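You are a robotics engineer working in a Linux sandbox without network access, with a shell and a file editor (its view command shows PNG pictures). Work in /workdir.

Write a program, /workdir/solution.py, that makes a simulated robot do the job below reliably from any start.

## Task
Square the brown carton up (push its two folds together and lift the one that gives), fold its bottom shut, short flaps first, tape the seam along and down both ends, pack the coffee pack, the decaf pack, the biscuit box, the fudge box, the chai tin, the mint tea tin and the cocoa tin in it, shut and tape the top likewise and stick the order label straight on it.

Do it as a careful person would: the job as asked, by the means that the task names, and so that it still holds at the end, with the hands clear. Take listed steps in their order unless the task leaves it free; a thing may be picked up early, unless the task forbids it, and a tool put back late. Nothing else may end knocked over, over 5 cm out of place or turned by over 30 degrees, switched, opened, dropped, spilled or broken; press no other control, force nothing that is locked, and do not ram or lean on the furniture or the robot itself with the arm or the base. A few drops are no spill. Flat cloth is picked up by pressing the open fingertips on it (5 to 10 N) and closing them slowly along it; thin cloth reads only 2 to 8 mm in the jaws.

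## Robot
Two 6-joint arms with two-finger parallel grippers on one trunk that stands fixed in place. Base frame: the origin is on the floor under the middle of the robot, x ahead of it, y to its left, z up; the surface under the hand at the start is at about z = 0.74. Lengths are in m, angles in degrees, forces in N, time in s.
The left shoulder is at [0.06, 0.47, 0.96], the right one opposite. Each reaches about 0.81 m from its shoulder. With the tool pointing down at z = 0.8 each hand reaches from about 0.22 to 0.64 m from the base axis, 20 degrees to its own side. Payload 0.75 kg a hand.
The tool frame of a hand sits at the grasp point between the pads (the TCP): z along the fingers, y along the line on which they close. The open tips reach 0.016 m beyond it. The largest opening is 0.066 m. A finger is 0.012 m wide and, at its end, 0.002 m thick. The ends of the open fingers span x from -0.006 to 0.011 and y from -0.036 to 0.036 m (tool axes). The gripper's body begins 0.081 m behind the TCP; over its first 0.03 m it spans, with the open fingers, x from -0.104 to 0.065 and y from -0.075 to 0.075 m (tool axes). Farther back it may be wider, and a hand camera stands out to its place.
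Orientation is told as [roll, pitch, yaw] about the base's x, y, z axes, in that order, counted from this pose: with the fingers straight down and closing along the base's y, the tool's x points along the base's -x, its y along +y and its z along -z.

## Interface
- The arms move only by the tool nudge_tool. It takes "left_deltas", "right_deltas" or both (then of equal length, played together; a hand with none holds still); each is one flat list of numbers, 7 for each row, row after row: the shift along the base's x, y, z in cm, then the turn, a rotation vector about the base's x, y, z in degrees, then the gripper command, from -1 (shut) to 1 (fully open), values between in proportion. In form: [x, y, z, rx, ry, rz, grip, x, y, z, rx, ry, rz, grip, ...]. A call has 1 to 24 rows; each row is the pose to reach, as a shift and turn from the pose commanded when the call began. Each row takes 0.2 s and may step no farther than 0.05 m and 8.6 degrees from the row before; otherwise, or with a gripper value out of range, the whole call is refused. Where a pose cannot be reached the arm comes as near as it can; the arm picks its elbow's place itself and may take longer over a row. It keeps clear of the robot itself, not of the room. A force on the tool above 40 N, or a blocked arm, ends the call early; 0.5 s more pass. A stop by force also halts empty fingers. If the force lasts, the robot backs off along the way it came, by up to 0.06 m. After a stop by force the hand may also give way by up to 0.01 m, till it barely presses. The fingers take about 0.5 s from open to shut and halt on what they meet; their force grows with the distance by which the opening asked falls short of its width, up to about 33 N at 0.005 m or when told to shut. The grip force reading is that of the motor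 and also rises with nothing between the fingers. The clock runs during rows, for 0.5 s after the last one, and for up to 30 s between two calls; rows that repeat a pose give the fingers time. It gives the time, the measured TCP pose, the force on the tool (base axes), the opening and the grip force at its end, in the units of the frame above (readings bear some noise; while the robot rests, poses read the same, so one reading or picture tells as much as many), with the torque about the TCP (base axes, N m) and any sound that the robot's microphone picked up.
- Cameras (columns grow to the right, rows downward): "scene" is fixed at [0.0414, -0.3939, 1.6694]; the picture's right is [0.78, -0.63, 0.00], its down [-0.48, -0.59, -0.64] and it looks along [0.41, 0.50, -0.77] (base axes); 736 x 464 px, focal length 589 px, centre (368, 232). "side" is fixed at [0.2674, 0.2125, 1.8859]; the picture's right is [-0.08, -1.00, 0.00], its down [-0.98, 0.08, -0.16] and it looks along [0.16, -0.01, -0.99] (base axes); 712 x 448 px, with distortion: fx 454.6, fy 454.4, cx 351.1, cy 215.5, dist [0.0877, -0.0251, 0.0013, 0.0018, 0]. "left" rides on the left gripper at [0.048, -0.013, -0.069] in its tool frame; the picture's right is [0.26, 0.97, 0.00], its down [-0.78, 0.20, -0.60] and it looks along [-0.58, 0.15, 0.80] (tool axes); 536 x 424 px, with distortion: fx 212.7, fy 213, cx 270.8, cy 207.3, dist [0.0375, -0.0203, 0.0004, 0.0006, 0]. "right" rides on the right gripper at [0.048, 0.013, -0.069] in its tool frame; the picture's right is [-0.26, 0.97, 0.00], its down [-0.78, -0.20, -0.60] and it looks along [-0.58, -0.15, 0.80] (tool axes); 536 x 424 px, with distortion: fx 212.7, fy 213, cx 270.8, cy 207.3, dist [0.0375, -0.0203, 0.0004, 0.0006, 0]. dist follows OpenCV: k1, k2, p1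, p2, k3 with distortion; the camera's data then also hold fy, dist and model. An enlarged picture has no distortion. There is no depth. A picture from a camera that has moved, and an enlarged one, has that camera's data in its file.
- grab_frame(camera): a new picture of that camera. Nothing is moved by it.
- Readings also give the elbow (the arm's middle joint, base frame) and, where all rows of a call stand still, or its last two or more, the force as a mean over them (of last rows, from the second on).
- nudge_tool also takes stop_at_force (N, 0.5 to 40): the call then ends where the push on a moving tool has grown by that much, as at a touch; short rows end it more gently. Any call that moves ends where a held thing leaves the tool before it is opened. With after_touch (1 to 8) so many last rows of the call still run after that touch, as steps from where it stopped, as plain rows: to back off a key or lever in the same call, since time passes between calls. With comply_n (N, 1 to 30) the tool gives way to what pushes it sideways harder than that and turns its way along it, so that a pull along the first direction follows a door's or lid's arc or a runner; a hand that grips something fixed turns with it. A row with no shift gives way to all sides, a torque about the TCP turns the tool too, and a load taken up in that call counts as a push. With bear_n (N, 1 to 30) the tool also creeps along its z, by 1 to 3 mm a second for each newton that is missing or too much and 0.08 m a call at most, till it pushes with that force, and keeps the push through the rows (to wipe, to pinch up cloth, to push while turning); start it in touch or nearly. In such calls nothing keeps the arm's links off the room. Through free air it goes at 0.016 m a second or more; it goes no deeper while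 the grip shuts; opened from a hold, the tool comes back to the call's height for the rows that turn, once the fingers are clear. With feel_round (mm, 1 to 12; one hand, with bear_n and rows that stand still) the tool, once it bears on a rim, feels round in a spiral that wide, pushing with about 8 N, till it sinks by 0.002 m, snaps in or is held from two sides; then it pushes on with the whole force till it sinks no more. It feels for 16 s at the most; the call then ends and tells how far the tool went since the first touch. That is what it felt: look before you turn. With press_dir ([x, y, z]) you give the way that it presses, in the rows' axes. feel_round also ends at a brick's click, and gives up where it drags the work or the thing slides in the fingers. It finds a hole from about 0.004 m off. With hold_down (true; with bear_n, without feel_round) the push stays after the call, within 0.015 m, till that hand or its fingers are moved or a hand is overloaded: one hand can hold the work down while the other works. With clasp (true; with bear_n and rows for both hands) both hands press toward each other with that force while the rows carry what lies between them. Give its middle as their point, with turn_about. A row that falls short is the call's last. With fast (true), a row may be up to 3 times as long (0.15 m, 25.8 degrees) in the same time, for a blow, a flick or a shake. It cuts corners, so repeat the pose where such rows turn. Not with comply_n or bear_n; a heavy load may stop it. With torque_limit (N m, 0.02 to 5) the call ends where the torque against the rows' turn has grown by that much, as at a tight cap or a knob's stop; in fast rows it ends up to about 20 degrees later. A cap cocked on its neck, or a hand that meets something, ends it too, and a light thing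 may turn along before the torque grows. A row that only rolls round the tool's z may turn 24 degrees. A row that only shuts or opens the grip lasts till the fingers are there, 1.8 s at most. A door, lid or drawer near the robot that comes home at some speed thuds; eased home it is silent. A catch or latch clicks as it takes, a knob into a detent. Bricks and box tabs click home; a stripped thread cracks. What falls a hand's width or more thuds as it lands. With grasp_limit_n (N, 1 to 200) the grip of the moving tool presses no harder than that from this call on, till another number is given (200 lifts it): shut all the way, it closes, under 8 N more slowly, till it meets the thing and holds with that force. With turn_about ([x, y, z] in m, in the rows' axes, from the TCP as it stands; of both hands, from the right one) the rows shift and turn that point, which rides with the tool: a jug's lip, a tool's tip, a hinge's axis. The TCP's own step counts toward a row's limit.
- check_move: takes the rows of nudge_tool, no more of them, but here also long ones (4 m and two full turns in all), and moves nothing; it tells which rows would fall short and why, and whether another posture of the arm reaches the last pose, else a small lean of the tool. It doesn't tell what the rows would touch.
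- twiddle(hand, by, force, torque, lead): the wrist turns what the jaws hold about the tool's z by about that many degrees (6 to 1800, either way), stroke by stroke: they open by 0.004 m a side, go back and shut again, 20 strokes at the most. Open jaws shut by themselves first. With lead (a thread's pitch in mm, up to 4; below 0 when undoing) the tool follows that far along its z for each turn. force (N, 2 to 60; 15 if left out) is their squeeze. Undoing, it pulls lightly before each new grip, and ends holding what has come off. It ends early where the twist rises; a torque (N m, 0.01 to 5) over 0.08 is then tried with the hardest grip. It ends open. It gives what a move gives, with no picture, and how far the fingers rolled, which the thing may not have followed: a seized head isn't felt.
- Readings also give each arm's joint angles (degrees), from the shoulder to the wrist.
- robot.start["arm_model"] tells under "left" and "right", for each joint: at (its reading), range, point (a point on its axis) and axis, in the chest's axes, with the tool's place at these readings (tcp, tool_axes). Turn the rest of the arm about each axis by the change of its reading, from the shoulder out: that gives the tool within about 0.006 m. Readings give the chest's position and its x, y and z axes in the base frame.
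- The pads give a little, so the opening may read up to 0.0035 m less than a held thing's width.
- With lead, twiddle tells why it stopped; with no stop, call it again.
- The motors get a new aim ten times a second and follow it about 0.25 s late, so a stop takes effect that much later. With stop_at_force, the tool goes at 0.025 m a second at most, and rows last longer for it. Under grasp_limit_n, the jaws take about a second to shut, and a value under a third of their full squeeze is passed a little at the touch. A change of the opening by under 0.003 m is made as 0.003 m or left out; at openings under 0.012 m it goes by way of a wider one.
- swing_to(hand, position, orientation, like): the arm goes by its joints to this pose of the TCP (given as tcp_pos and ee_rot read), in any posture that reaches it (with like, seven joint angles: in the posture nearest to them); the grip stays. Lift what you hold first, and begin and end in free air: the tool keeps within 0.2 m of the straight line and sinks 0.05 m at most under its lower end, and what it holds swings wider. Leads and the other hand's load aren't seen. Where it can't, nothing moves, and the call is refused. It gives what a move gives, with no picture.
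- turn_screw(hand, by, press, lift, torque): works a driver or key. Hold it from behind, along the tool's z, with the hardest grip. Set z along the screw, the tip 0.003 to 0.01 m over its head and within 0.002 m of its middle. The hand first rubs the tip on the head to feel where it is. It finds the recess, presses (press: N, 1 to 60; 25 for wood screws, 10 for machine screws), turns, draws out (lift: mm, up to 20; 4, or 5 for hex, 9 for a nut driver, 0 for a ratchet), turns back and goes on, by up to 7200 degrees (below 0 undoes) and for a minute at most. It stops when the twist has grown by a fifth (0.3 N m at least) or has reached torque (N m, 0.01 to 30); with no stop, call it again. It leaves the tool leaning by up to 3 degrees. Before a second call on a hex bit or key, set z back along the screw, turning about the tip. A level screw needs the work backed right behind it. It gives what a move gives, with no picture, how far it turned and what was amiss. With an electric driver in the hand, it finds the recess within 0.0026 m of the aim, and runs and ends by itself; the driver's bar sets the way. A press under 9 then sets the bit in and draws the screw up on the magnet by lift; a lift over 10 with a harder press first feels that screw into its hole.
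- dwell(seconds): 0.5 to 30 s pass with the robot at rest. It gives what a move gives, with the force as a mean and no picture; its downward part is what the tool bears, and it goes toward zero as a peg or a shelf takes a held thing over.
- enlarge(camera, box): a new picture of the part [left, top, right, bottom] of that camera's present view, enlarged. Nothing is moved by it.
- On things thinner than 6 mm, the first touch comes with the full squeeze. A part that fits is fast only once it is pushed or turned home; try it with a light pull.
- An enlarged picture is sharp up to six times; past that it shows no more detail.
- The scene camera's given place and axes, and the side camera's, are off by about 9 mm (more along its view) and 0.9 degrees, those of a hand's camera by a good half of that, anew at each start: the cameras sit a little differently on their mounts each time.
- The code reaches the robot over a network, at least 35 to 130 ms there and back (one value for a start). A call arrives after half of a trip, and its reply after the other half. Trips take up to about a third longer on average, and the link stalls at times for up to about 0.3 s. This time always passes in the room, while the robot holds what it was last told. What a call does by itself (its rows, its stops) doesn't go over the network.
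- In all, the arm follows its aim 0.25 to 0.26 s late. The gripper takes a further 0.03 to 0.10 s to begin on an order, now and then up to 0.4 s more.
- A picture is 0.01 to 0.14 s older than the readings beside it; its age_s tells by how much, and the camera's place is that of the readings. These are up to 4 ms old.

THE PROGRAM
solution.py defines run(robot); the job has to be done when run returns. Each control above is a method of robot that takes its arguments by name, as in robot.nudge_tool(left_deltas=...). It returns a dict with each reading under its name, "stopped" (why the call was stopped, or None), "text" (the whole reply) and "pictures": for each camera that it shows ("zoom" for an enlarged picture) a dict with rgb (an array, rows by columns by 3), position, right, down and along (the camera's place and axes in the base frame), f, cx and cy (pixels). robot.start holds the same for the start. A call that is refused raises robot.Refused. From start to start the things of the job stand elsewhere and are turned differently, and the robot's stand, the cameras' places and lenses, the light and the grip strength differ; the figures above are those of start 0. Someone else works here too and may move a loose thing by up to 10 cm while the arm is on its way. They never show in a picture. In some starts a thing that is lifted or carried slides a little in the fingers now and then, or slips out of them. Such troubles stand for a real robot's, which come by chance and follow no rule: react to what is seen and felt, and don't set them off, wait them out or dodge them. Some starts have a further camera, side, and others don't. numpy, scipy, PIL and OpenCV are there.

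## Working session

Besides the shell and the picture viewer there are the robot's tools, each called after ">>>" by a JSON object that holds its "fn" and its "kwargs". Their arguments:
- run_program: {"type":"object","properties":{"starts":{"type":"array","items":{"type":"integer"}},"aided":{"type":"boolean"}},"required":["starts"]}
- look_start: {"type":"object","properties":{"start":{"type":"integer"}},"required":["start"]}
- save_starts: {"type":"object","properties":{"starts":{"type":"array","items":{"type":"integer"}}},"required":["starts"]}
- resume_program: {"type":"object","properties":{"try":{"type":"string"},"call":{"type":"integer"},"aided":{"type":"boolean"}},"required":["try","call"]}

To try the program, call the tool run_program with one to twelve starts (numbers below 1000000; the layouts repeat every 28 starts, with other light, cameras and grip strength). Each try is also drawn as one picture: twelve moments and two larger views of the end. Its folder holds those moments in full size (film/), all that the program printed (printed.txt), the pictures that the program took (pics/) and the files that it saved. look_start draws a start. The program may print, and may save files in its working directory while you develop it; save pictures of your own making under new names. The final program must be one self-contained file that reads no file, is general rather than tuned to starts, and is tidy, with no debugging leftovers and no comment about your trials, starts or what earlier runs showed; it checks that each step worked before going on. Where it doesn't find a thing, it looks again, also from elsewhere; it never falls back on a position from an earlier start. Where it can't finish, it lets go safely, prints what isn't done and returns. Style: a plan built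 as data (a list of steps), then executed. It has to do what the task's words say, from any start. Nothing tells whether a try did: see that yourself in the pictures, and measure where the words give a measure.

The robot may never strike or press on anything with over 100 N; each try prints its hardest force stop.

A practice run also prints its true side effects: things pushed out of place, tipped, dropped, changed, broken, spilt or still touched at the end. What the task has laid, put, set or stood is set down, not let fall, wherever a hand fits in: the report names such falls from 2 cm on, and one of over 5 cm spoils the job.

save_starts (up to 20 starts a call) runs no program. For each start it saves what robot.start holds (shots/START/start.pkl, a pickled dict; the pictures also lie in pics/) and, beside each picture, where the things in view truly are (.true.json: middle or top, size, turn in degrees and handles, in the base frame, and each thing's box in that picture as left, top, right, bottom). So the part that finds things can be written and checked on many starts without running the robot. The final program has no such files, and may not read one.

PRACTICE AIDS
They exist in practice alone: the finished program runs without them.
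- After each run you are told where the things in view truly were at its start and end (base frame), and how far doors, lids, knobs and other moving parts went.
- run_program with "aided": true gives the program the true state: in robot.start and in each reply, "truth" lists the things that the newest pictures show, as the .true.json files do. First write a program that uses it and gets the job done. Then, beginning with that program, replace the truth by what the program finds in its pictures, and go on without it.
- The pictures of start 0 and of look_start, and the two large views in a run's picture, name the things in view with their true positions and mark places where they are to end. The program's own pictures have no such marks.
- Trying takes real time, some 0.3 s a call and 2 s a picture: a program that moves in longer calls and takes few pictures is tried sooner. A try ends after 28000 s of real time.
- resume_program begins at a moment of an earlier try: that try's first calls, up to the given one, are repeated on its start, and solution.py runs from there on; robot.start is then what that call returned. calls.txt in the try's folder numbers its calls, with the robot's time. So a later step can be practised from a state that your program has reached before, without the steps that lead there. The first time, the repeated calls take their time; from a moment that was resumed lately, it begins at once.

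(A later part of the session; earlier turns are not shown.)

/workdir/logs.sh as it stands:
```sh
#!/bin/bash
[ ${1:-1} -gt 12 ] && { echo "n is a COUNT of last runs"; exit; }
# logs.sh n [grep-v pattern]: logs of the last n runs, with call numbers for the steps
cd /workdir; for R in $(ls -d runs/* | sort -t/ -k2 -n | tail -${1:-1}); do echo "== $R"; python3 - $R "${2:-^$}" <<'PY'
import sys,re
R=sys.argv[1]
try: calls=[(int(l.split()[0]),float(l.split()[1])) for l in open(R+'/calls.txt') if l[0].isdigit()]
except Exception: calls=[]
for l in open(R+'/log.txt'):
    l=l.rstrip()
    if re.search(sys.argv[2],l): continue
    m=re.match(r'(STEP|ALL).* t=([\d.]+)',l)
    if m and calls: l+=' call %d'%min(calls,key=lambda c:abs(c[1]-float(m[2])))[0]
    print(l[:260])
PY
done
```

```bash
cd /workdir; cat brief.sh; ./brief.sh 12
```

```text
#!/bin/bash
# brief.sh n : condensed logs
[ ${1:-1} -gt 12 ] && { echo "n is a COUNT of last runs"; exit; }
cd /workdir; date; ./logs.sh ${1:-1} 'confirm True|pick_out True|check t=|set down|lifted|watch t=|STEP \d+\.\d (watch|shift|survey|make_room)|STEP (7|8|9|1[0-3])\.2 pack|taped share (1|0.9)|inside True|tape\(' | python3 -c "
import sys,re
out='';
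for l in sys.stdin:
    l=l.rstrip(); m=re.match(r'STEP (\d+\.\d) (\w+).* t=(\d+).* call (\d+)',l)
    if m and m[2]!='check': out+=' %s:%s@%s#%s'%(m[1],m[2][:6],m[3],m[4]); continue
    if out: print(out); out=''
    print(l[:230])
print(out)"
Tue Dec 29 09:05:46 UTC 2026
== runs/212_start112
 2.0:free_f@30#22
   handy (444,116,0) -> (444,116,0) (32,8,23)
 2.1:square@30#22 3.0:stand_@105#50 4.1:fold_s@135#65 5.1:fold_l@187#97 5.2:take_g@212#111 5.3:tape@224#121
  >> t=275.3 heard: snap
     t=275.3 roller (-129,-1,-33) tilt 0.2 skew -1.3 pitch 48 F(-4,1,0) load 4.0 o22.1 left (-6,-2,5)
 5.4:put_gu@282#168 6.0:put_gu@312#186 7.0:turn_o@312#186
   turn t=328.5 angle 0 low 136 l(3,-87,37) r(4,92,35)
   turn t=330.3 angle 1 low 240 l(3,-88,37) r(3,92,35)
   turn t=335.4 angle 145 low 172 l(13,-87,35) r(11,92,34)
   turn t=335.4 seen 142
   turn t=337.5 angle 174 low 169 l(14,-87,38) r(11,92,36)
   turn t=337.5 seen 174
   turn t=340.6 angle 180 low 53 l(13,-87,39) r(11,92,37)
   turn t=342.9 angle 180 low 52 l(15,-146,104) r(7,149,111)
   taped share 0.04
 8.2:make_w@382#242 8.3:pack@382#242
   lowered coff aside(0,0,0) t=405.2 | l p(395,11,790) e(0,0,0) r0.6 F(0,0,0) o47.6
 9.2:make_w@420#272 9.3:pack@420#272
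   lowered deca aside(0,0,0) t=449.2 | l p(442,-58,788) e(-2,1,-1) r0.3 F(-4,11,1) o47.6
 10.2:make_w@464#307 10.3:pack@464#307
   lowered bisc aside(0,0,0) t=491.6 | l p(327,-37,784) e(0,1,-2) r0.3 F(-5,8,3) o43.1
 11.2:make_w@506#338 11.3:pack@506#338
   turn fudge box (634,139,55)
   turned t=525 (554,185,55)
   lowered fudg aside(0,0,0) t=548.9 | l p(378,-109,782) e(0,0,-1) r0.3 F(-7,9,3) o43.4
 12.2:make_w@563#381
   lowered chai aside(0,0,0) t=579.1 | l p(423,-100,784) e(2,0,2) r0.2 F(-5,9,2) o19.6
   parted coff at(-46,52,-79) yaw -1 tilt 0 deca at(64,62,-79) yaw 0 tilt 0 bisc at(-44,-56,-81) yaw 0 tilt 0 fudg at(60,-62,-82) yaw 0 tilt 0
 12.3:pack@585#396
   lowered chai aside(0,0,0) t=614.2 | l p(423,-100,784) e(1,1,1) r0.3 F(-5,9,5) o47.3
 13.2:make_w@629#427
   lowered mint aside(0,0,0) t=643.9 | l p(388,-51,784) e(-2,0,0) r0.2 F(1,-1,2) o19.0
   parted coff at(-49,59,-79) yaw 3 tilt 0 deca at(64,62,-79) yaw 0 tilt 0 bisc at(-47,-59,-81) yaw -3 tilt 0 fudg at(60,-62,-82) yaw 1 tilt 0 chai at(68,-2,-78) yaw 0 tilt 0
 13.3:pack@650#441
   lowered mint aside(0,0,0) t=677.0 | l p(388,-51,784) e(0,-1,0) r0.2 F(0,-1,3) o47.3
 14.2:make_w@691#472
   lowered coco aside(0,0,0) t=707.2 | l p(359,-11,787) e(0,-2,3) r0.2 F(0,-1,2) o20.4
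   parted coff at(-50,59,-79) yaw 2 tilt 0 deca at(65,62,-79) yaw 0 tilt 0 bisc at(-47,-61,-81) yaw 0 tilt 0 fudg at(61,-62,-82) yaw 0 tilt 0 chai at(68,-2,-78) yaw 0 tilt 0 mint at(6,-2,-81) yaw 0 tilt 0
 14.3:pack@713#487
   lowered coco aside(0,0,0) t=737.8 | l p(358,-9,784) e(0,0,0) r0.1 F(0,2,4) o47.6
 15.2:fold_s@772#534 16.0:trap_s@804#552
   confirm False m0.77 (0,2,1) est (383,-47,793) y-66 sh88 U(72,38,79,0) | err(-6,0,1) -0.4 up(0,0,10) phi89 fT=38 lT=87 rT=85
   confirm False m0.79 (0,2,0) est (383,-47,793) y-66 sh89 U(73,38,77,0) | err(-6,0,1) -0.3 up(0,0,10) phi89 fT=38 lT=87 rT=85
   confirm False m0.78 (0,2,0) est (383,-47,793) y-66 sh88 U(74,38,76,0) | err(-6,-1,1) -0.3 up(0,0,10) phi89 fT=38 lT=87 rT=85
 17.1:fold_l@872#605 17.2:take_g@898#620 17.3:tape@910#630
  >> t=958.9 heard: snap, rip
     t=958.9 roller (-130,-2,-41) tilt -0.1 skew -0.8 pitch 36 F(-6,3,1) load 3.4 o21.8 left (0,1,5) rip
  >> t=961.1 heard: snap
     t=961.1 roller (-128,0,-32) tilt 0.2 skew -1.1 pitch 48 F(-4,4,1) load 4.0 o22.1 left (0,1,5)
 17.4:put_gu@969#677 18.0:take_l@999#694
   sized q0.84 orde(-7,-2,90) z1
   took label t=1016.3 | r p(552,-265,945) e(1,1,-1) r0.5 F(6,4,-3) o0.0
   has label True q0.00
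 19.0:lay_la@1016#707 19.1:smooth@1036#722
   labelled True label at(7,-38,1) yaw 1.0 tilt 0 est (396,-54,793) y-22 sh88 U(87,87,84,84) | err(-6,0,1) -0.5 up(0,0,10) phi89 bT=90 fT=90 lT=90 rT=90
 20.0:put_gu@1047#727
ALL DONE t=1048 real 1335 call 729
== runs/212_start116
   spare place biscuit box (590,325,0)
   spare place fudge box (615,-275,0)
 2.0:free_f@112#57
   handy (402,-85,0) -> (402,-85,0) (27,28,22)
 2.1:square@112#57 3.0:stand_@163#83 4.1:fold_s@194#99 5.1:fold_l@247#130 5.2:take_g@271#142 5.3:tape@288#154
  >> t=345.6 heard: snap
     t=345.6 roller (-127,-1,-32) tilt -0.0 skew -1.8 pitch 48 F(-3,0,1) load 4.0 o21.8 left (-5,-4,4)
 5.4:put_gu@353#202 6.0:put_gu@388#220 7.0:turn_o@388#220
   turn t=402.9 angle 360 low 136 l(13,-91,34) r(14,88,35)
   turn t=404.9 angle 60 low 211 l(10,-90,27) r(12,89,32)
   turn t=410.3 angle 264 low 220 l(14,-90,23) r(13,88,23)
   turn t=410.3 seen 266
   turn t=413.5 angle 147 low 176 l(8,-90,28) r(4,89,33)
   turn t=413.5 seen 151
   turn t=415.9 angle 168 low 176 l(7,-90,28) r(4,88,32)
   turn t=415.9 seen 166
   turn t=420.8 angle 186 low 66 l(4,-90,25) r(1,88,27)
   turn t=423.2 angle 180 low 52 l(4,-152,106) r(-1,146,110)
   taped share 0.13
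 8.2:make_w@464#283 8.3:pack@464#283
   lowered coff aside(0,0,0) t=495.6 | l p(398,11,790) e(0,2,0) r0.2 F(-1,1,2) o47.8
 9.2:make_w@510#316 9.3:pack@510#316
   lowered deca aside(0,0,0) t=537.3 | l p(443,-58,794) e(0,-2,4) r0.8 F(0,-2,1) o47.8
 10.2:make_w@553#346 10.3:pack@553#346
   lowered bisc aside(0,0,0) t=579.0 | l p(330,-39,784) e(-1,2,-2) r0.4 F(-1,2,2) o43.2
 11.2:make_w@594#375 11.3:pack@594#375
   lowered fudg aside(0,0,0) t=637.1 | r p(377,-109,783) e(-1,-1,-1) r0.2 F(1,3,1) o43.4
 12.2:make_w@651#418
   lowered chai aside(0,0,0) t=668.8 | l p(422,-103,781) e(-2,0,-1) r0.5 F(-3,6,2) o19.9
   parted coff at(-48,54,-79) yaw -1 tilt 0 deca at(61,61,-79) yaw 0 tilt 0 bisc at(-42,-56,-81) yaw 0 tilt 0 fudg at(54,-63,-82) yaw 0 tilt 0
 12.3:pack@675#434
   lowered chai aside(0,0,0) t=701.3 | l p(424,-101,782) e(-1,2,-1) r0.3 F(-2,1,3) o47.5
 13.2:make_w@718#467
   lowered mint aside(0,0,0) t=735.4 | l p(389,-54,785) e(0,-1,1) r0.5 F(0,-1,2) o21.4
   parted coff at(-51,58,-79) yaw 3 tilt 0 deca at(60,60,-79) yaw 0 tilt 0 bisc at(-42,-63,-81) yaw 0 tilt 0 fudg at(54,-62,-82) yaw 0 tilt 0 chai at(63,-2,-78) yaw -1 tilt 0
 13.3:pack@742#482
   lowered mint aside(0,0,0) t=766.9 | l p(386,-49,780) e(-2,3,-4) r0.6 F(-2,6,2) o47.5
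 14.2:make_w@783#513
   lowered coco aside(0,0,0) t=800.0 | l p(357,-10,784) e(-3,0,0) r0.5 F(-1,0,2) o21.4
   parted coff at(-51,60,-79) yaw 2 tilt 0 deca at(60,60,-79) yaw 0 tilt 0 bisc at(-43,-62,-81) yaw 0 tilt 0 fudg at(54,-62,-82) yaw 0 tilt 0 chai at(63,-2,-78) yaw -1 tilt 0 mint at(2,-3,-81) yaw -1 tilt 0
 14.3:pack@806#528
   spare place cocoa tin (565,250,60)
   lowered coco aside(0,0,0) t=857.1 | l p(359,-9,782) e(-1,1,-2) r0.4 F(1,-2,1) o47.5
 15.2:fold_s@897#591 16.0:trap_s@930#609 17.1:fold_l@983#644 17.2:take_g@1011#659 17.3:tape@1027#669
  >> t=1083.6 heard: snap
     t=1083.6 roller (-130,0,-32) tilt 0.1 skew -1.0 pitch 48 F(-5,3,2) load 4.0 o21.8 left (-4,-3,5)
 17.4:put_gu@1091#717 18.0:take_l@1129#736
   sized q0.85 orde(3,0,-90) z1
   took label t=1148.1 | r p(512,-465,948) e(1,0,2) r0.3 F(1,0,-4) o0.0
   has label True q0.00
 19.0:lay_la@1148#750 19.1:smooth@1169#765
   labelled True label at(-2,-43,1) yaw -0.7 tilt 0 est (393,-54,793) y-22 sh87 U(88,88,86,88) | err(2,-1,1) -0.2 up(0,0,10) phi88 bT=90 fT=90 lT=90 rT=90
 20.0:put_gu@1181#770
ALL DONE t=1182 real 1443 call 773
== runs/212_start117
 2.0:free_f@30#22
   handy (407,21,22) -> (467,21,22) (16,26,-16)
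   handy (470,16,22) -> (470,16,22) (23,24,16)
 2.1:square@78#36 3.0:stand_@132#65 4.1:fold_s@158#78 5.1:fold_l@211#110 5.2:take_g@236#123 5.3:tape@249#133
  >> t=301.6 heard: snap
     t=301.6 roller (-127,-1,-31) tilt -0.1 skew -1.7 pitch 48 F(-2,1,0) load 4.0 o22.3 left (-5,-3,4)
 5.4:put_gu@309#180 6.0:put_gu@338#197 7.0:turn_o@338#197
   turn t=353.8 angle 360 low 136 l(13,-91,35) r(11,89,35)
   turn t=355.9 angle 144 low 176 l(14,-91,26) r(16,89,26)
   turn t=361.2 angle 202 low 182 l(5,-90,27) r(6,89,28)
   turn t=361.2 seen 206
   turn t=364.0 angle 167 low 175 l(5,-91,29) r(6,89,29)
   turn t=364.0 seen 170
   turn t=368.9 angle 187 low 66 l(2,-91,25) r(3,89,25)
   turn t=371.2 angle 180 low 52 l(4,-153,105) r(1,147,110)
   taped share 0.09
 8.2:make_w@410#251 8.3:pack@410#251
   lowered coff aside(0,0,0) t=435.4 | l p(398,12,790) e(0,2,0) r0.2 F(0,2,0) o47.8
 9.2:make_w@450#282 9.3:pack@450#282
   lowered deca aside(0,0,0) t=476.9 | l p(446,-61,790) e(1,0,1) r0.3 F(-3,5,3) o47.8
 10.2:make_w@492#312 10.3:pack@492#312
  >> t=510.7 stopped in row 6 (left hand): the held thing left the tool; the commanded pose is now the measured one
   FAILED t=510.7 | l p(343,534,876) e(0,0,0) r0.0 F(1,0,1) o21.1 | r p(322,-304,1068) e(0,0,0) r0.0 F(-1,-1,-2) o65.5
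    est (389,-49,793) y-56 sh87 U(0,1,0,-1) | err(4,1,1) -0.6 up(0,0,10) phi88
pack the biscuit box: stopped in row 6 (left hand): the held thing left the tool; the commanded pose is now the measured one
   recovered t=528
STEP 10.4 check false t=531.9 call 338
 10.2:make_w@540#343 10.3:pack@540#343
   lowered bisc aside(0,0,0) t=566.6 | l p(331,-38,783) e(0,0,-3) r0.5 F(2,-3,1) o43.2
 11.2:make_w@581#373 11.3:pack@581#373
   lowered fudg aside(0,0,0) t=611.1 | l p(376,-112,781) e(-2,-1,-3) r0.1 F(-3,4,2) o43.5
 12.2:make_w@626#406
   lowered chai aside(0,0,0) t=645.4 | l p(423,-102,782) e(1,1,-1) r0.3 F(-3,5,3) o19.0
   parted coff at(-46,49,-79) yaw 0 tilt 0 deca at(68,61,-79) yaw 0 tilt 0 bisc at(-46,-56,-81) yaw 0 tilt 0 fudg at(60,-63,-82) yaw 0 tilt 0
 12.3:pack@651#424
   lowered chai aside(0,0,0) t=683.4 | l p(422,-103,783) e(0,0,0) r0.2 F(-4,8,2) o47.4
 13.2:make_w@698#458
   lowered mint aside(0,0,0) t=714.7 | l p(389,-53,781) e(-1,1,-4) r0.2 F(-2,3,2) o19.0
   parted coff at(-48,54,-79) yaw 7 tilt 0 deca at(69,61,-79) yaw 0 tilt 0 bisc at(-47,-61,-81) yaw -1 tilt 0 fudg at(60,-62,-82) yaw 0 tilt 0 chai at(71,-2,-78) yaw 0 tilt 0
 13.3:pack@721#473
   lowered mint aside(0,0,0) t=743.4 | l p(388,-54,787) e(0,-1,3) r0.6 F(0,1,3) o47.4
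 14.2:make_w@758#503
   lowered coco aside(0,0,0) t=775.9 | l p(360,-8,784) e(-1,2,0) r0.5 F(2,-1,2) o19.0
   parted coff at(-47,59,-79) yaw 2 tilt 0 deca at(68,61,-79) yaw 0 tilt 0 bisc at(-47,-63,-81) yaw 0 tilt 0 fudg at(60,-61,-82) yaw 0 tilt 0 chai at(71,-2,-78) yaw 0 tilt 0 mint at(5,-4,-81) yaw 0 tilt 0
 14.3:pack@782#519
   lowered coco aside(0,0,0) t=807.2 | l p(360,-7,782) e(0,3,-2) r0.3 F(2,-4,1) o47.4
 15.2:fold_s@844#567 16.0:trap_s@877#585 17.1:fold_l@946#634 17.2:take_g@974#649 17.3:tape@987#660
  >> t=1036.8 heard: snap, rip, snap, rip
     t=1036.8 roller (-125,-3,-40) tilt -0.3 skew -1.7 pitch 36 F(-6,5,0) load 6.0 o22.4 left (-4,-2,4) rip
  >> t=1039.0 heard: snap
     t=1039.0 roller (-125,-1,-31) tilt 0.7 skew -1.1 pitch 47 F(-4,3,2) load 4.0 o22.4 left (-3,-2,4)
 17.4:put_gu@1047#707 18.0:take_l@1077#725
   sized q0.84 orde(2,0,-90) z2
   took label t=1097.5 | r p(561,-341,944) e(2,0,1) r0.4 F(6,0,-3) o0.2
   has label True q0.00
 19.0:lay_la@1097#738 19.1:smooth@1128#754
   labelled True label at(1,-43,1) yaw -1.5 tilt 0 est (397,-53,793) y-23 sh86 U(88,89,87,84) | err(3,0,1) -0.7 up(0,0,10) phi88 bT=90 fT=90 lT=90 rT=90
 20.0:put_gu@1141#759
ALL DONE t=1142 real 1396 call 763
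== runs/212_start125
 2.0:free_f@29#22
   handy (448,16,0) -> (448,16,0) (31,19,21)
 2.1:square@29#22 3.0:stand_@108#51 4.1:fold_s@139#66 5.1:fold_l@190#97 5.2:take_g@215#110 5.3:tape@231#121
  >> t=284.6 heard: snap
     t=284.6 roller (-125,0,-31) tilt -0.1 skew -1.8 pitch 48 F(-2,1,0) load 4.0 o21.9 left (-4,-4,4)
 5.4:put_gu@291#168 6.0:put_gu@329#187 7.0:turn_o@329#187
   turn t=342.7 angle 0 low 136 l(6,-91,35) r(11,89,34)
   turn t=344.5 angle 2 low 241 l(6,-92,34) r(11,89,34)
   turn t=349.5 angle 149 low 172 l(11,-91,33) r(16,88,35)
   turn t=349.5 seen 146
   turn t=351.7 angle 174 low 171 l(11,-91,35) r(16,89,37)
   turn t=351.7 seen 174
   turn t=354.9 angle 181 low 57 l(11,-92,35) r(14,88,36)
   turn t=357.4 angle 180 low 52 l(8,-150,107) r(13,146,110)
   taped share 0.00
 8.2:make_w@396#244 8.3:pack@396#244
   pick_out False q0.31 coff(4,5,-3)
   confirm False q0.31 coff(4,5,-3)
   lowered coff aside(0,0,0) t=422.9 | l p(392,15,788) e(0,1,-1) r0.2 F(-2,2,1) o47.7
 9.2:make_w@437#281 9.3:pack@437#281
   lowered deca aside(0,0,0) t=467.3 | l p(444,-51,788) e(2,3,-2) r0.3 F(-1,3,0) o47.7
 10.2:make_w@482#314 10.3:pack@482#314
   lowered bisc aside(0,0,0) t=509.1 | l p(325,-37,784) e(-2,0,-2) r0.2 F(-2,3,2) o43.5
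 11.2:make_w@523#344 11.3:pack@523#344
   spare place fudge box (565,250,0)
   lowered fudg aside(0,0,0) t=566.5 | l p(380,-111,783) e(0,1,0) r0.2 F(-7,10,2) o43.8
 12.2:make_w@581#388
   lowered chai aside(0,0,0) t=596.9 | l p(421,-96,780) e(-1,3,-4) r0.8 F(-6,11,2) o21.6
   parted coff at(-49,56,-79) yaw 0 tilt 0 deca at(62,61,-79) yaw 0 tilt 0 bisc at(-45,-58,-81) yaw 0 tilt 0 fudg at(52,-62,-82) yaw 0 tilt 0
 12.3:pack@607#403
   lowered chai aside(0,0,0) t=631.5 | l p(422,-98,784) e(0,1,1) r0.5 F(1,-1,2) o47.4
 13.2:make_w@646#433
   lowered mint aside(0,0,0) t=662.7 | l p(387,-49,784) e(0,0,0) r0.2 F(2,-1,2) o20.1
   parted coff at(-50,58,-79) yaw 3 tilt 0 deca at(62,60,-79) yaw 0 tilt 0 bisc at(-45,-63,-81) yaw 0 tilt 0 fudg at(51,-63,-82) yaw 0 tilt 0 chai at(71,-3,-78) yaw 0 tilt 0
 13.3:pack@668#449
   spare place mint tea tin (540,200,0)
   lowered mint aside(0,0,0) t=709.6 | l p(386,-48,782) e(1,1,-2) r0.2 F(0,0,2) o47.4
 14.2:make_w@724#496
   lowered coco aside(0,0,0) t=740.5 | l p(353,-6,783) e(-1,0,-1) r0.3 F(0,1,2) o20.1
   parted coff at(-51,60,-79) yaw 0 tilt 0 deca at(62,61,-79) yaw 0 tilt 0 bisc at(-46,-62,-81) yaw 0 tilt 0 fudg at(51,-60,-82) yaw 0 tilt 0 chai at(71,-2,-78) yaw 1 tilt 0 mint at(2,-2,-81) yaw 1 tilt 0
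 14.3:pack@747#512
   lowered coco aside(0,0,0) t=770.2 | l p(354,-5,785) e(0,1,0) r0.3 F(0,-2,1) o47.7
 15.2:fold_s@805#559 16.0:trap_s@837#577 17.1:fold_l@886#611 17.2:take_g@914#626 17.3:tape@930#637
  >> t=984.6 heard: snap
     t=984.6 roller (-128,1,-32) tilt -0.4 skew -1.2 pitch 48 F(-5,3,2) load 4.0 o21.9 left (-1,1,4)
 17.4:put_gu@991#685 18.0:take_l@1027#704
   sized q0.85 orde(-3,-2,90) z3
   took label t=1046.5 | r p(557,-366,951) e(2,0,4) r0.6 F(7,4,-2) o0.0
   has label True q0.00
 19.0:lay_la@1046#721 19.1:smooth@1066#735
   labelled True label at(1,-41,1) yaw 0.7 tilt 0 est (393,-55,793) y-21 sh87 U(87,90,88,87) | err(-2,1,1) -0.6 up(0,0,10) phi88 bT=90 fT=90 lT=90 rT=90
 20.0:put_gu@1077#740
ALL DONE t=1078 real 1344 call 743
== runs/212_start126
 2.0:free_f@30#22
   handy (403,65,0) -> (403,65,0) (29,18,22)
 2.1:square@30#22 3.0:stand_@107#50 4.1:fold_s@139#65 5.1:fold_l@191#96 5.2:take_g@220#110 5.3:tape@233#120
  >> t=284.2 heard: snap
     t=284.2 roller (-126,2,-30) tilt -0.0 skew -1.3 pitch 48 F(-3,1,0) load 4.0 o21.8 left (-4,-4,4)
< truncated lines 248-439 >
...o47.3
 14.2:make_w@831#539
   lowered coco aside(0,0,0) t=847.5 | l p(365,-5,783) e(0,1,-1) r0.3 F(0,0,2) o19.1
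   parted coff at(-55,61,-79) yaw 0 tilt 0 deca at(60,61,-79) yaw 0 tilt 0 bisc at(-48,-62,-81) yaw 0 tilt 0 fudg at(58,-62,-82) yaw 0 tilt 0 chai at(68,-3,-78) yaw 0 tilt 0 mint at(4,-2,-81) yaw 0 tilt 0
 14.3:pack@853#554
   lowered coco aside(0,0,0) t=879.3 | l p(364,-5,785) e(-1,1,0) r0.4 F(0,-2,1) o47.5
 15.2:fold_s@914#602 16.0:trap_s@946#619 17.1:fold_l@1017#669 17.2:take_g@1045#684 17.3:tape@1058#694
  >> t=1110.0 heard: snap
     t=1110.0 roller (-130,0,-31) tilt -0.3 skew -1.5 pitch 48 F(-6,4,2) load 4.0 o22.0 left (0,1,6)
 17.4:put_gu@1117#741 18.0:take_l@1150#759
   sized q0.85 orde(3,0,90) z3
   took label t=1165.7 | r p(511,-315,946) e(0,0,-2) r0.5 F(2,0,-4) o0.0
   has label True q0.00
 19.0:lay_la@1165#770 19.1:smooth@1184#784
   labelled True label at(-5,-44,1) yaw -0.4 tilt 0 est (398,-52,793) y-22 sh87 U(87,91,88,87) | err(5,1,1) -0.7 up(0,0,10) phi89 bT=90 fT=90 lT=90 rT=90
 20.0:put_gu@1196#789
ALL DONE t=1197 real 1464 call 790
== runs/212_start130
 2.0:free_f@30#22
   handy (412,-37,11) -> (412,-37,11) (28,33,14)
 2.1:square@30#22 3.0:stand_@109#51 4.1:fold_s@141#67 5.1:fold_l@191#96 5.2:take_g@219#110 5.3:tape@235#121
  >> t=289.5 heard: snap
     t=289.5 roller (-129,0,-33) tilt -0.3 skew -1.8 pitch 48 F(-2,0,-1) load 4.0 o21.8 left (-5,-4,5)
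 5.4:put_gu@296#168 6.0:put_gu@335#187 7.0:turn_o@335#187
   turn t=348.3 angle 360 low 136 l(7,-86,35) r(5,94,34)
   turn t=350.2 angle 2 low 238 l(7,-86,35) r(5,94,34)
   turn t=355.3 angle 147 low 171 l(13,-86,35) r(12,94,34)
   turn t=355.3 seen 146
   turn t=357.6 angle 173 low 170 l(13,-86,37) r(12,94,36)
   turn t=357.6 seen 174
   turn t=360.6 angle 181 low 54 l(12,-86,38) r(12,93,36)
   turn t=362.9 angle 180 low 52 l(10,-144,106) r(10,151,109)
   taped share 0.00
 8.2:make_w@402#243 8.3:pack@402#243
   lowered coff aside(0,0,0) t=431.0 | l p(394,14,787) e(0,3,-2) r1.0 F(-5,8,2) o47.7
 9.2:make_w@445#274 9.3:pack@445#274
   lowered deca aside(0,0,0) t=473.5 | l p(441,-55,791) e(1,0,2) r0.3 F(-6,10,2) o47.7
 10.2:make_w@488#305 10.3:pack@488#305
   lowered bisc aside(0,0,0) t=513.7 | l p(328,-39,785) e(-1,2,-1) r0.2 F(-2,1,1) o43.5
 11.2:make_w@528#334 11.3:pack@528#334
   turn fudge box (572,7,-36)
   turned t=559 (564,-10,-40)
   turn fudge box (564,-10,-40)
   FAILED t=559.0 | l p(527,72,933) e(4,-2,-4) r1.8 F(1,-1,-4) o65.7 | r p(386,-313,1073) e(1,1,0) r0.5 F(-4,0,0) o65.9
    est (388,-51,793) y-54 sh86 U(-2,0,-1,2) | err(-6,-3,0) -0.8 up(0,0,10) phi88 fB=90 lB=90
pack the fudge box: there is no way to reach the fudge box
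   recovered t=571
   pick_out False q0.84 fudg(-4,-4,0)
STEP 11.4 check false t=580.1 call 376
 11.2:make_w@585#381 11.3:pack@585#381
   turn fudge box (562,-12,-41)
   FAILED t=585.3 | l p(318,205,1077) e(-3,1,4) r0.6 F(5,-2,1) o65.7 | r p(382,-314,1077) e(-3,-1,4) r1.5 F(8,0,2) o65.9
    est (387,-50,793) y-54 sh87 U(-3,-1,2,2) | err(-7,-2,1) -0.9 up(0,0,10) phi88
pack the fudge box: there is no way to reach the fudge box
   recovered t=598
   pick_out False q0.81 fudg(-6,-6,-1)
STEP 11.4 check false t=606.8 call 398
 11.2:make_w@612#403 11.3:pack@612#403
   turn fudge box (563,-13,-41)
   FAILED t=612.1 | l p(318,205,1076) e(-3,1,3) r0.6 F(5,-2,2) o65.7 | r p(383,-314,1077) e(-1,-1,4) r1.7 F(7,-1,2) o65.9
    est (387,-50,793) y-54 sh87 U(-3,-1,2,2) | err(-7,-2,1) -0.9 up(0,0,10) phi88
pack the fudge box: there is no way to reach the fudge box
   recovered t=625
   pick_out False q0.78 fudg(-5,-7,-1)
STEP 11.4 check false t=633.5 call 420
 11.2:make_w@638#425 11.3:pack@638#425
   turn fudge box (562,-13,-41)
   FAILED t=638.8 | l p(318,206,1078) e(-3,2,5) r0.7 F(6,-2,1) o65.7 | r p(382,-313,1076) e(-2,0,3) r1.7 F(7,0,1) o65.9
    est (387,-50,793) y-54 sh86 U(-3,-1,2,2) | err(-7,-2,1) -1.0 up(0,0,10) phi88
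pack the fudge box: there is no way to reach the fudge box
   recovered t=652
   pick_out False q0.81 fudg(-6,-7,-1)
STEP 11.4 check false t=660.2 call 442
 11.2:make_w@665#447 11.3:pack@665#447
   turn fudge box (563,-12,-41)
   FAILED t=665.5 | l p(318,207,1078) e(-3,2,5) r0.7 F(4,-3,1) o65.7 | r p(382,-313,1076) e(-2,-1,3) r1.3 F(6,0,1) o65.9
    est (387,-50,793) y-54 sh88 U(-3,-1,3,2) | err(-7,-2,1) -0.9 up(0,0,10) phi88
pack the fudge box: there is no way to reach the fudge box
NOT DONE pack the fudge box
== runs/212_start131
 2.0:free_f@30#22
   handy (448,-39,-16) -> (448,-39,-16) (20,19,40)
 2.1:square@30#22 3.0:stand_@109#51 4.1:fold_s@138#66 5.1:fold_l@191#98 5.2:take_g@220#114 5.3:tape@236#125
  >> t=289.6 heard: snap
     t=289.6 roller (-123,2,-30) tilt -0.1 skew -1.4 pitch 47 F(-1,2,0) load 4.0 o22.2 left (-5,-4,5)
 5.4:put_gu@297#172 6.0:put_gu@335#191 7.0:turn_o@335#191
   turn t=348.8 angle 360 low 136 l(8,-90,34) r(11,88,34)
   turn t=350.7 angle 1 low 239 l(8,-91,34) r(10,89,34)
   turn t=355.8 angle 146 low 172 l(9,-91,36) r(7,89,37)
   turn t=355.8 seen 142
   turn t=358.1 angle 175 low 172 l(8,-90,37) r(6,89,36)
   turn t=358.1 seen 174
   turn t=361.2 angle 181 low 55 l(8,-90,37) r(6,88,36)
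   turn t=363.5 angle 180 low 52 l(9,-147,105) r(2,145,110)
   taped share 0.00
 8.2:make_w@403#248 8.3:pack@403#248
   lowered coff aside(0,0,0) t=427.2 | l p(393,11,790) e(0,-1,1) r0.3 F(1,-2,1) o47.7
 9.2:make_w@442#280 9.3:pack@442#280
   lowered deca aside(0,0,0) t=476.6 | l p(443,-53,786) e(2,2,-2) r0.3 F(-2,4,0) o47.7
  >> t=477.6 the left forearm leant on something, up to 6 N
  >> t=478.9 the left forearm leant on something, up to 6 N
 10.2:make_w@489#316 10.3:pack@489#316
   lowered bisc aside(0,0,0) t=516.6 | l p(327,-39,786) e(-2,2,0) r0.4 F(1,-2,2) o43.7
 11.2:make_w@531#348 11.3:pack@531#348
   lowered fudg aside(0,0,0) t=555.8 | l p(380,-113,783) e(1,-1,0) r0.4 F(-8,11,3) o43.7
 12.2:make_w@570#377
   lowered chai aside(6,4,0) t=595.9 | l p(429,-105,784) e(0,1,1) r0.3 F(-4,7,2) o20.0
   parted coff at(-44,50,-79) yaw 1 tilt 0 deca at(59,61,-79) yaw 0 tilt 0 bisc at(-49,-58,-81) yaw 0 tilt 0 fudg at(61,-62,-82) yaw 0 tilt 0
 12.3:pack@602#402
   lowered chai aside(0,0,0) t=630.3 | l p(424,-102,781) e(1,2,-2) r0.4 F(0,-1,1) o47.4
 13.2:make_w@645#433
   lowered mint aside(0,0,0) t=660.6 | l p(389,-52,784) e(0,0,0) r0.3 F(0,-2,2) o21.5
   parted coff at(-46,56,-79) yaw 6 tilt 0 deca at(60,60,-79) yaw 0 tilt 0 bisc at(-51,-61,-81) yaw -1 tilt 0 fudg at(60,-62,-82) yaw 0 tilt 0 chai at(63,-4,-78) yaw 0 tilt 0
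 13.3:pack@666#447
   lowered mint aside(0,0,0) t=690.4 | l p(389,-50,784) e(0,0,0) r0.2 F(0,-1,2) o47.4
 14.2:make_w@705#478
   lowered coco aside(0,0,0) t=720.2 | l p(360,-9,783) e(0,-1,-1) r0.5 F(0,-2,2) o20.0
   parted coff at(-45,61,-79) yaw 0 tilt 0 deca at(60,59,-79) yaw 0 tilt 0 bisc at(-52,-63,-81) yaw 0 tilt 0 fudg at(60,-62,-82) yaw 0 tilt 0 chai at(64,-4,-78) yaw 0 tilt 0 mint at(6,-1,-81) yaw 0 tilt 0
 14.3:pack@726#492
   spare place cocoa tin (540,200,60)
   lowered coco aside(0,0,0) t=775.4 | l p(359,-7,784) e(-1,1,0) r0.3 F(0,-1,2) o47.7
 15.2:fold_s@808#554 16.0:trap_s@840#572 17.1:fold_l@889#606 17.2:take_g@916#620 17.3:tape@931#631
  >> t=984.8 heard: snap
     t=984.8 roller (-128,-1,-32) tilt 0.1 skew -1.1 pitch 48 F(-5,3,3) load 4.0 o21.8 left (-1,1,5)
 17.4:put_gu@991#678 18.0:take_l@1027#696
   sized q0.84 orde(0,0,90) z0
   took label t=1045.5 | r p(542,-330,947) e(3,1,6) r0.7 F(6,2,-2) o0.0
   has label True q0.00
 19.0:lay_la@1045#710 19.1:smooth@1063#723
   labelled True label at(1,-43,1) yaw 0.5 tilt 0 est (392,-56,793) y-20 sh87 U(87,91,88,87) | err(0,0,1) -0.4 up(0,0,10) phi88 bT=90 fT=90 lT=90 rT=90
 20.0:put_gu@1075#728
ALL DONE t=1076 real 1346 call 732
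== runs/212_start132
 2.0:free_f@31#22
   handy (491,23,3) -> (491,23,3) (29,19,14)
 2.1:square@31#22 3.0:stand_@108#50 4.1:fold_s@139#65 5.1:fold_l@194#97 5.2:take_g@218#109 5.3:tape@235#120
  >> t=291.5 heard: snap
     t=291.5 roller (-126,1,-30) tilt -0.4 skew -1.4 pitch 47 F(-4,3,3) load 4.0 o22.2 left (-2,-1,5)
 5.4:put_gu@299#168 6.0:put_gu@338#187 7.0:turn_o@338#187
   turn t=353.5 angle 360 low 136 l(12,-96,34) r(14,83,36)
   turn t=355.4 angle 1 low 239 l(12,-97,34) r(13,83,36)
   turn t=360.7 angle 146 low 171 l(1,-97,38) r(5,82,40)
   turn t=360.7 seen 146
   turn t=363.3 angle 171 low 170 l(0,-97,35) r(4,82,38)
   turn t=363.3 seen 174
   turn t=366.7 angle 180 low 54 l(-1,-95,36) r(2,83,37)
   turn t=369.0 angle 180 low 52 l(-3,-155,107) r(3,141,106)
   taped share 0.00
 8.2:make_w@410#245 8.3:pack@410#245
   lowered coff aside(0,0,0) t=436.7 | l p(397,13,789) e(-1,1,0) r0.2 F(1,-2,1) o47.7
 9.2:make_w@452#277 9.3:pack@452#277
   turn decaf pack (716,347,-89)
   turned t=474 (693,399,-87)
   turn decaf pack (693,399,-87)
   pick_out False q0.69 deca(2,8,-1)
   confirm False q0.69 deca(2,8,-1)
   pick_out False q0.68 deca(2,8,-1)
   confirm False q0.68 deca(2,8,-1)
   pick_out False q0.68 deca(1,8,-3)
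   confirm False q0.68 deca(1,8,-3)
   FAILED t=517.1 | l p(627,438,942) e(4,1,-3) r1.9 F(-1,-1,-4) o66.0 | r p(323,-302,1072) e(0,0,-1) r0.3 F(-2,-1,0) o65.4
    est (389,-48,793) y-55 sh89 U(0,1,2,1) | err(7,7,1) 0.1 up(0,0,10) phi90 rB=92
pack the decaf pack: the decaf pack doesn't stay put
   recovered t=530
STEP 9.4 check false t=533.7 call 344
 9.2:make_w@540#349 9.3:pack@540#349
   turn decaf pack (693,398,-87)
   pick_out False q0.69 deca(2,8,-2)
   confirm False q0.69 deca(2,8,-2)
   pick_out False q0.69 deca(2,8,-1)
   confirm False q0.69 deca(2,8,-1)
   turned t=596 (720,409,-60)
   spare place decaf pack (590,525,120)
   lowered deca aside(0,0,0) t=644.2 | l p(442,-53,790) e(-1,0,1) r0.2 F(-4,9,6) o47.7
 10.2:make_w@659#440 10.3:pack@659#440
   lowered bisc aside(0,0,0) t=689.4 | l p(329,-37,785) e(-1,1,-1) r0.2 F(2,-1,1) o43.2
 11.2:make_w@704#475 11.3:pack@704#475
   lowered fudg aside(0,0,0) t=732.0 | l p(380,-112,784) e(0,-2,1) r0.2 F(-4,5,2) o43.5
 12.2:make_w@747#505
   lowered chai aside(0,0,0) t=764.3 | l p(424,-98,779) e(0,2,-4) r0.6 F(-4,5,2) o18.9
   parted coff at(-50,53,-79) yaw 0 tilt 0 deca at(59,62,-79) yaw 0 tilt 0 bisc at(-51,-57,-81) yaw 0 tilt 0 fudg at(59,-62,-82) yaw 0 tilt 0
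 12.3:pack@775#521
   lowered chai aside(0,0,0) t=801.7 | l p(425,-100,784) e(1,1,1) r0.1 F(-2,4,3) o47.4
 13.2:make_w@816#556
   lowered mint aside(0,0,0) t=834.8 | l p(389,-50,778) e(-2,3,-6) r0.8 F(-5,8,3) o19.2
   parted coff at(-52,62,-79) yaw 0 tilt 0 deca at(60,60,-79) yaw 0 tilt 0 bisc at(-53,-62,-81) yaw 0 tilt 0 fudg at(58,-62,-82) yaw 0 tilt 0 chai at(69,-3,-78) yaw 0 tilt 0
 13.3:pack@845#573
   lowered mint aside(0,0,0) t=870.7 | l p(387,-50,782) e(-3,1,-2) r0.4 F(-2,3,3) o47.4
 14.2:make_w@885#603
   lowered coco aside(0,0,0) t=903.6 | l p(363,-10,783) e(1,1,-1) r0.5 F(0,0,2) o19.2
   parted coff at(-51,62,-79) yaw 0 tilt 0 deca at(60,61,-79) yaw 0 tilt 0 bisc at(-53,-62,-81) yaw 0 tilt 0 fudg at(58,-62,-82) yaw 0 tilt 0 chai at(69,-3,-78) yaw 0 tilt 0 mint at(4,-3,-81) yaw 0 tilt 0
 14.3:pack@909#620
   spare place cocoa tin (590,325,0)
   lowered coco aside(0,0,0) t=952.9 | l p(362,-9,783) e(0,2,-1) r0.5 F(0,0,2) o47.4
 15.2:fold_s@988#682 16.0:trap_s@1021#699 17.1:fold_l@1076#736 17.2:take_g@1104#751 17.3:tape@1121#763
  >> t=1177.0 heard: snap
     t=1177.0 roller (-127,0,-33) tilt -0.0 skew -1.2 pitch 48 F(-4,3,2) load 4.0 o22.2 left (-1,0,5)
 17.4:put_gu@1184#810 18.0:take_l@1221#828
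   sized q0.86 orde(10,9,-90) z4
   took label t=1238.5 | r p(621,-319,945) e(3,-1,0) r0.4 F(7,3,-3) o0.0
   has label True q0.00
 19.0:lay_la@1238#841 19.1:smooth@1257#854
   labelled True label at(-6,-46,1) yaw -0.4 tilt 0 est (396,-52,793) y-22 sh90 U(84,87,90,86) | err(7,6,1) 0.4 up(0,0,10) phi90 bT=90 fT=90 lT=90 rT=90
 20.0:put_gu@1270#859
ALL DONE t=1270 real 1530 call 859
== runs/212_start133
 2.0:free_f@30#22
   handy (446,11,0) -> (446,11,0) (30,20,21)
 2.1:square@30#22 3.0:stand_@110#52 4.1:fold_s@141#66 5.1:fold_l@194#97 5.2:take_g@218#110 5.3:tape@234#121
  >> t=292.4 heard: snap
     t=292.4 roller (-127,0,-31) tilt -0.5 skew -1.6 pitch 48 F(-2,1,-2) load 4.0 o22.0 left (-4,-2,5)
 5.4:put_gu@299#172 6.0:put_gu@353#208 7.0:turn_o@353#208
   turn t=366.8 angle 360 low 136 l(9,-84,36) r(7,94,34)
   turn t=368.7 angle 1 low 237 l(9,-84,36) r(6,94,35)
   turn t=373.8 angle 159 low 169 l(13,-83,36) r(10,94,33)
   turn t=373.8 seen 154
   turn t=376.1 angle 176 low 170 l(13,-83,36) r(10,94,33)
   turn t=376.1 seen 174
   turn t=379.6 angle 181 low 56 l(12,-84,35) r(9,94,33)
   turn t=381.9 angle 180 low 52 l(6,-145,103) r(6,151,109)
   taped share 0.00
 8.2:make_w@422#265 8.3:pack@422#265
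   lowered coff aside(0,0,0) t=445.2 | l p(396,10,788) e(-1,1,-2) r0.3 F(0,-2,2) o47.7
 9.2:make_w@460#295 9.3:pack@460#295
   turn decaf pack (681,214,67)
   turned t=483 (594,317,69)
   lowered deca aside(0,0,0) t=509.0 | l p(444,-58,793) e(2,-1,4) r0.6 F(-2,1,2) o48.0
 10.2:make_w@524#340 10.3:pack@524#340
   lowered bisc aside(0,0,0) t=552.2 | l p(327,-41,785) e(-2,0,0) r0.2 F(1,-2,2) o43.4
 11.2:make_w@568#372 11.3:pack@568#372
   lowered fudg aside(0,0,0) t=599.0 | l p(378,-112,782) e(0,1,-1) r0.3 F(-6,7,2) o43.7
 12.2:make_w@614#405
   lowered chai aside(0,0,0) t=631.1 | l p(422,-102,779) e(0,2,-4) r0.8 F(-5,8,2) o19.8
   parted coff at(-50,58,-79) yaw 1 tilt 0 deca at(56,63,-79) yaw 0 tilt 0 bisc at(-42,-57,-81) yaw 0 tilt 0 fudg at(62,-61,-82) yaw 0 tilt 0
 12.3:pack@641#421
   lowered chai aside(0,0,0) t=668.1 | l p(422,-104,783) e(-1,1,0) r0.4 F(-3,5,2) o47.4
 13.2:make_w@683#451
   lowered mint aside(0,0,0) t=700.0 | l p(390,-52,784) e(0,2,-1) r0.6 F(0,0,2) o20.1
   parted coff at(-50,60,-79) yaw 1 tilt 0 deca at(58,62,-79) yaw 1 tilt 0 bisc at(-43,-62,-81) yaw 0 tilt 0 fudg at(61,-61,-82) yaw 0 tilt 0 chai at(66,-4,-78) yaw 0 tilt 0
 13.3:pack@706#467
   lowered mint aside(0,0,0) t=735.9 | l p(387,-50,779) e(-3,2,-4) r0.8 F(-3,7,2) o47.4
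 14.2:make_w@751#499
   lowered coco aside(0,0,0) t=768.4 | l p(360,-7,783) e(0,1,-1) r0.1 F(0,-1,2) o20.1
   parted coff at(-50,61,-79) yaw 0 tilt 0 deca at(57,61,-79) yaw 0 tilt 0 bisc at(-43,-63,-81) yaw 0 tilt 0 fudg at(61,-62,-82) yaw 0 tilt 0 chai at(67,-4,-78) yaw 0 tilt 0 mint at(2,-4,-81) yaw 0 tilt 0
 14.3:pack@775#516
   lowered coco aside(0,0,0) t=797.7 | l p(361,-9,784) e(0,0,0) r0.2 F(0,-2,6) o47.7
 15.2:fold_s@834#562 16.0:trap_s@867#580 17.1:fold_l@937#630 17.2:take_g@964#644 17.3:tape@980#655
  >> t=1035.2 heard: snap
     t=1035.2 roller (-131,1,-29) tilt 0.0 skew -0.9 pitch 48 F(-6,4,2) load 4.0 o21.7 left (-4,-3,5)
 17.4:put_gu@1042#703 18.0:take_l@1079#722
   sized q0.84 orde(-6,-6,90) z1
   took label t=1095.5 | r p(554,-368,946) e(2,1,0) r0.3 F(7,3,-2) o0.0
   has label True q0.00
 19.0:lay_la@1095#734 19.1:smooth@1116#750
   labelled True label at(-2,-36,1) yaw 0.8 tilt 0 est (397,-53,793) y-21 sh89 U(88,85,84,84) | err(-4,-4,1) -0.7 up(0,0,10) phi89 bT=90 fT=90 lT=90 rT=90
 20.0:put_gu@1128#755
ALL DONE t=1128 real 1413 call 755
```

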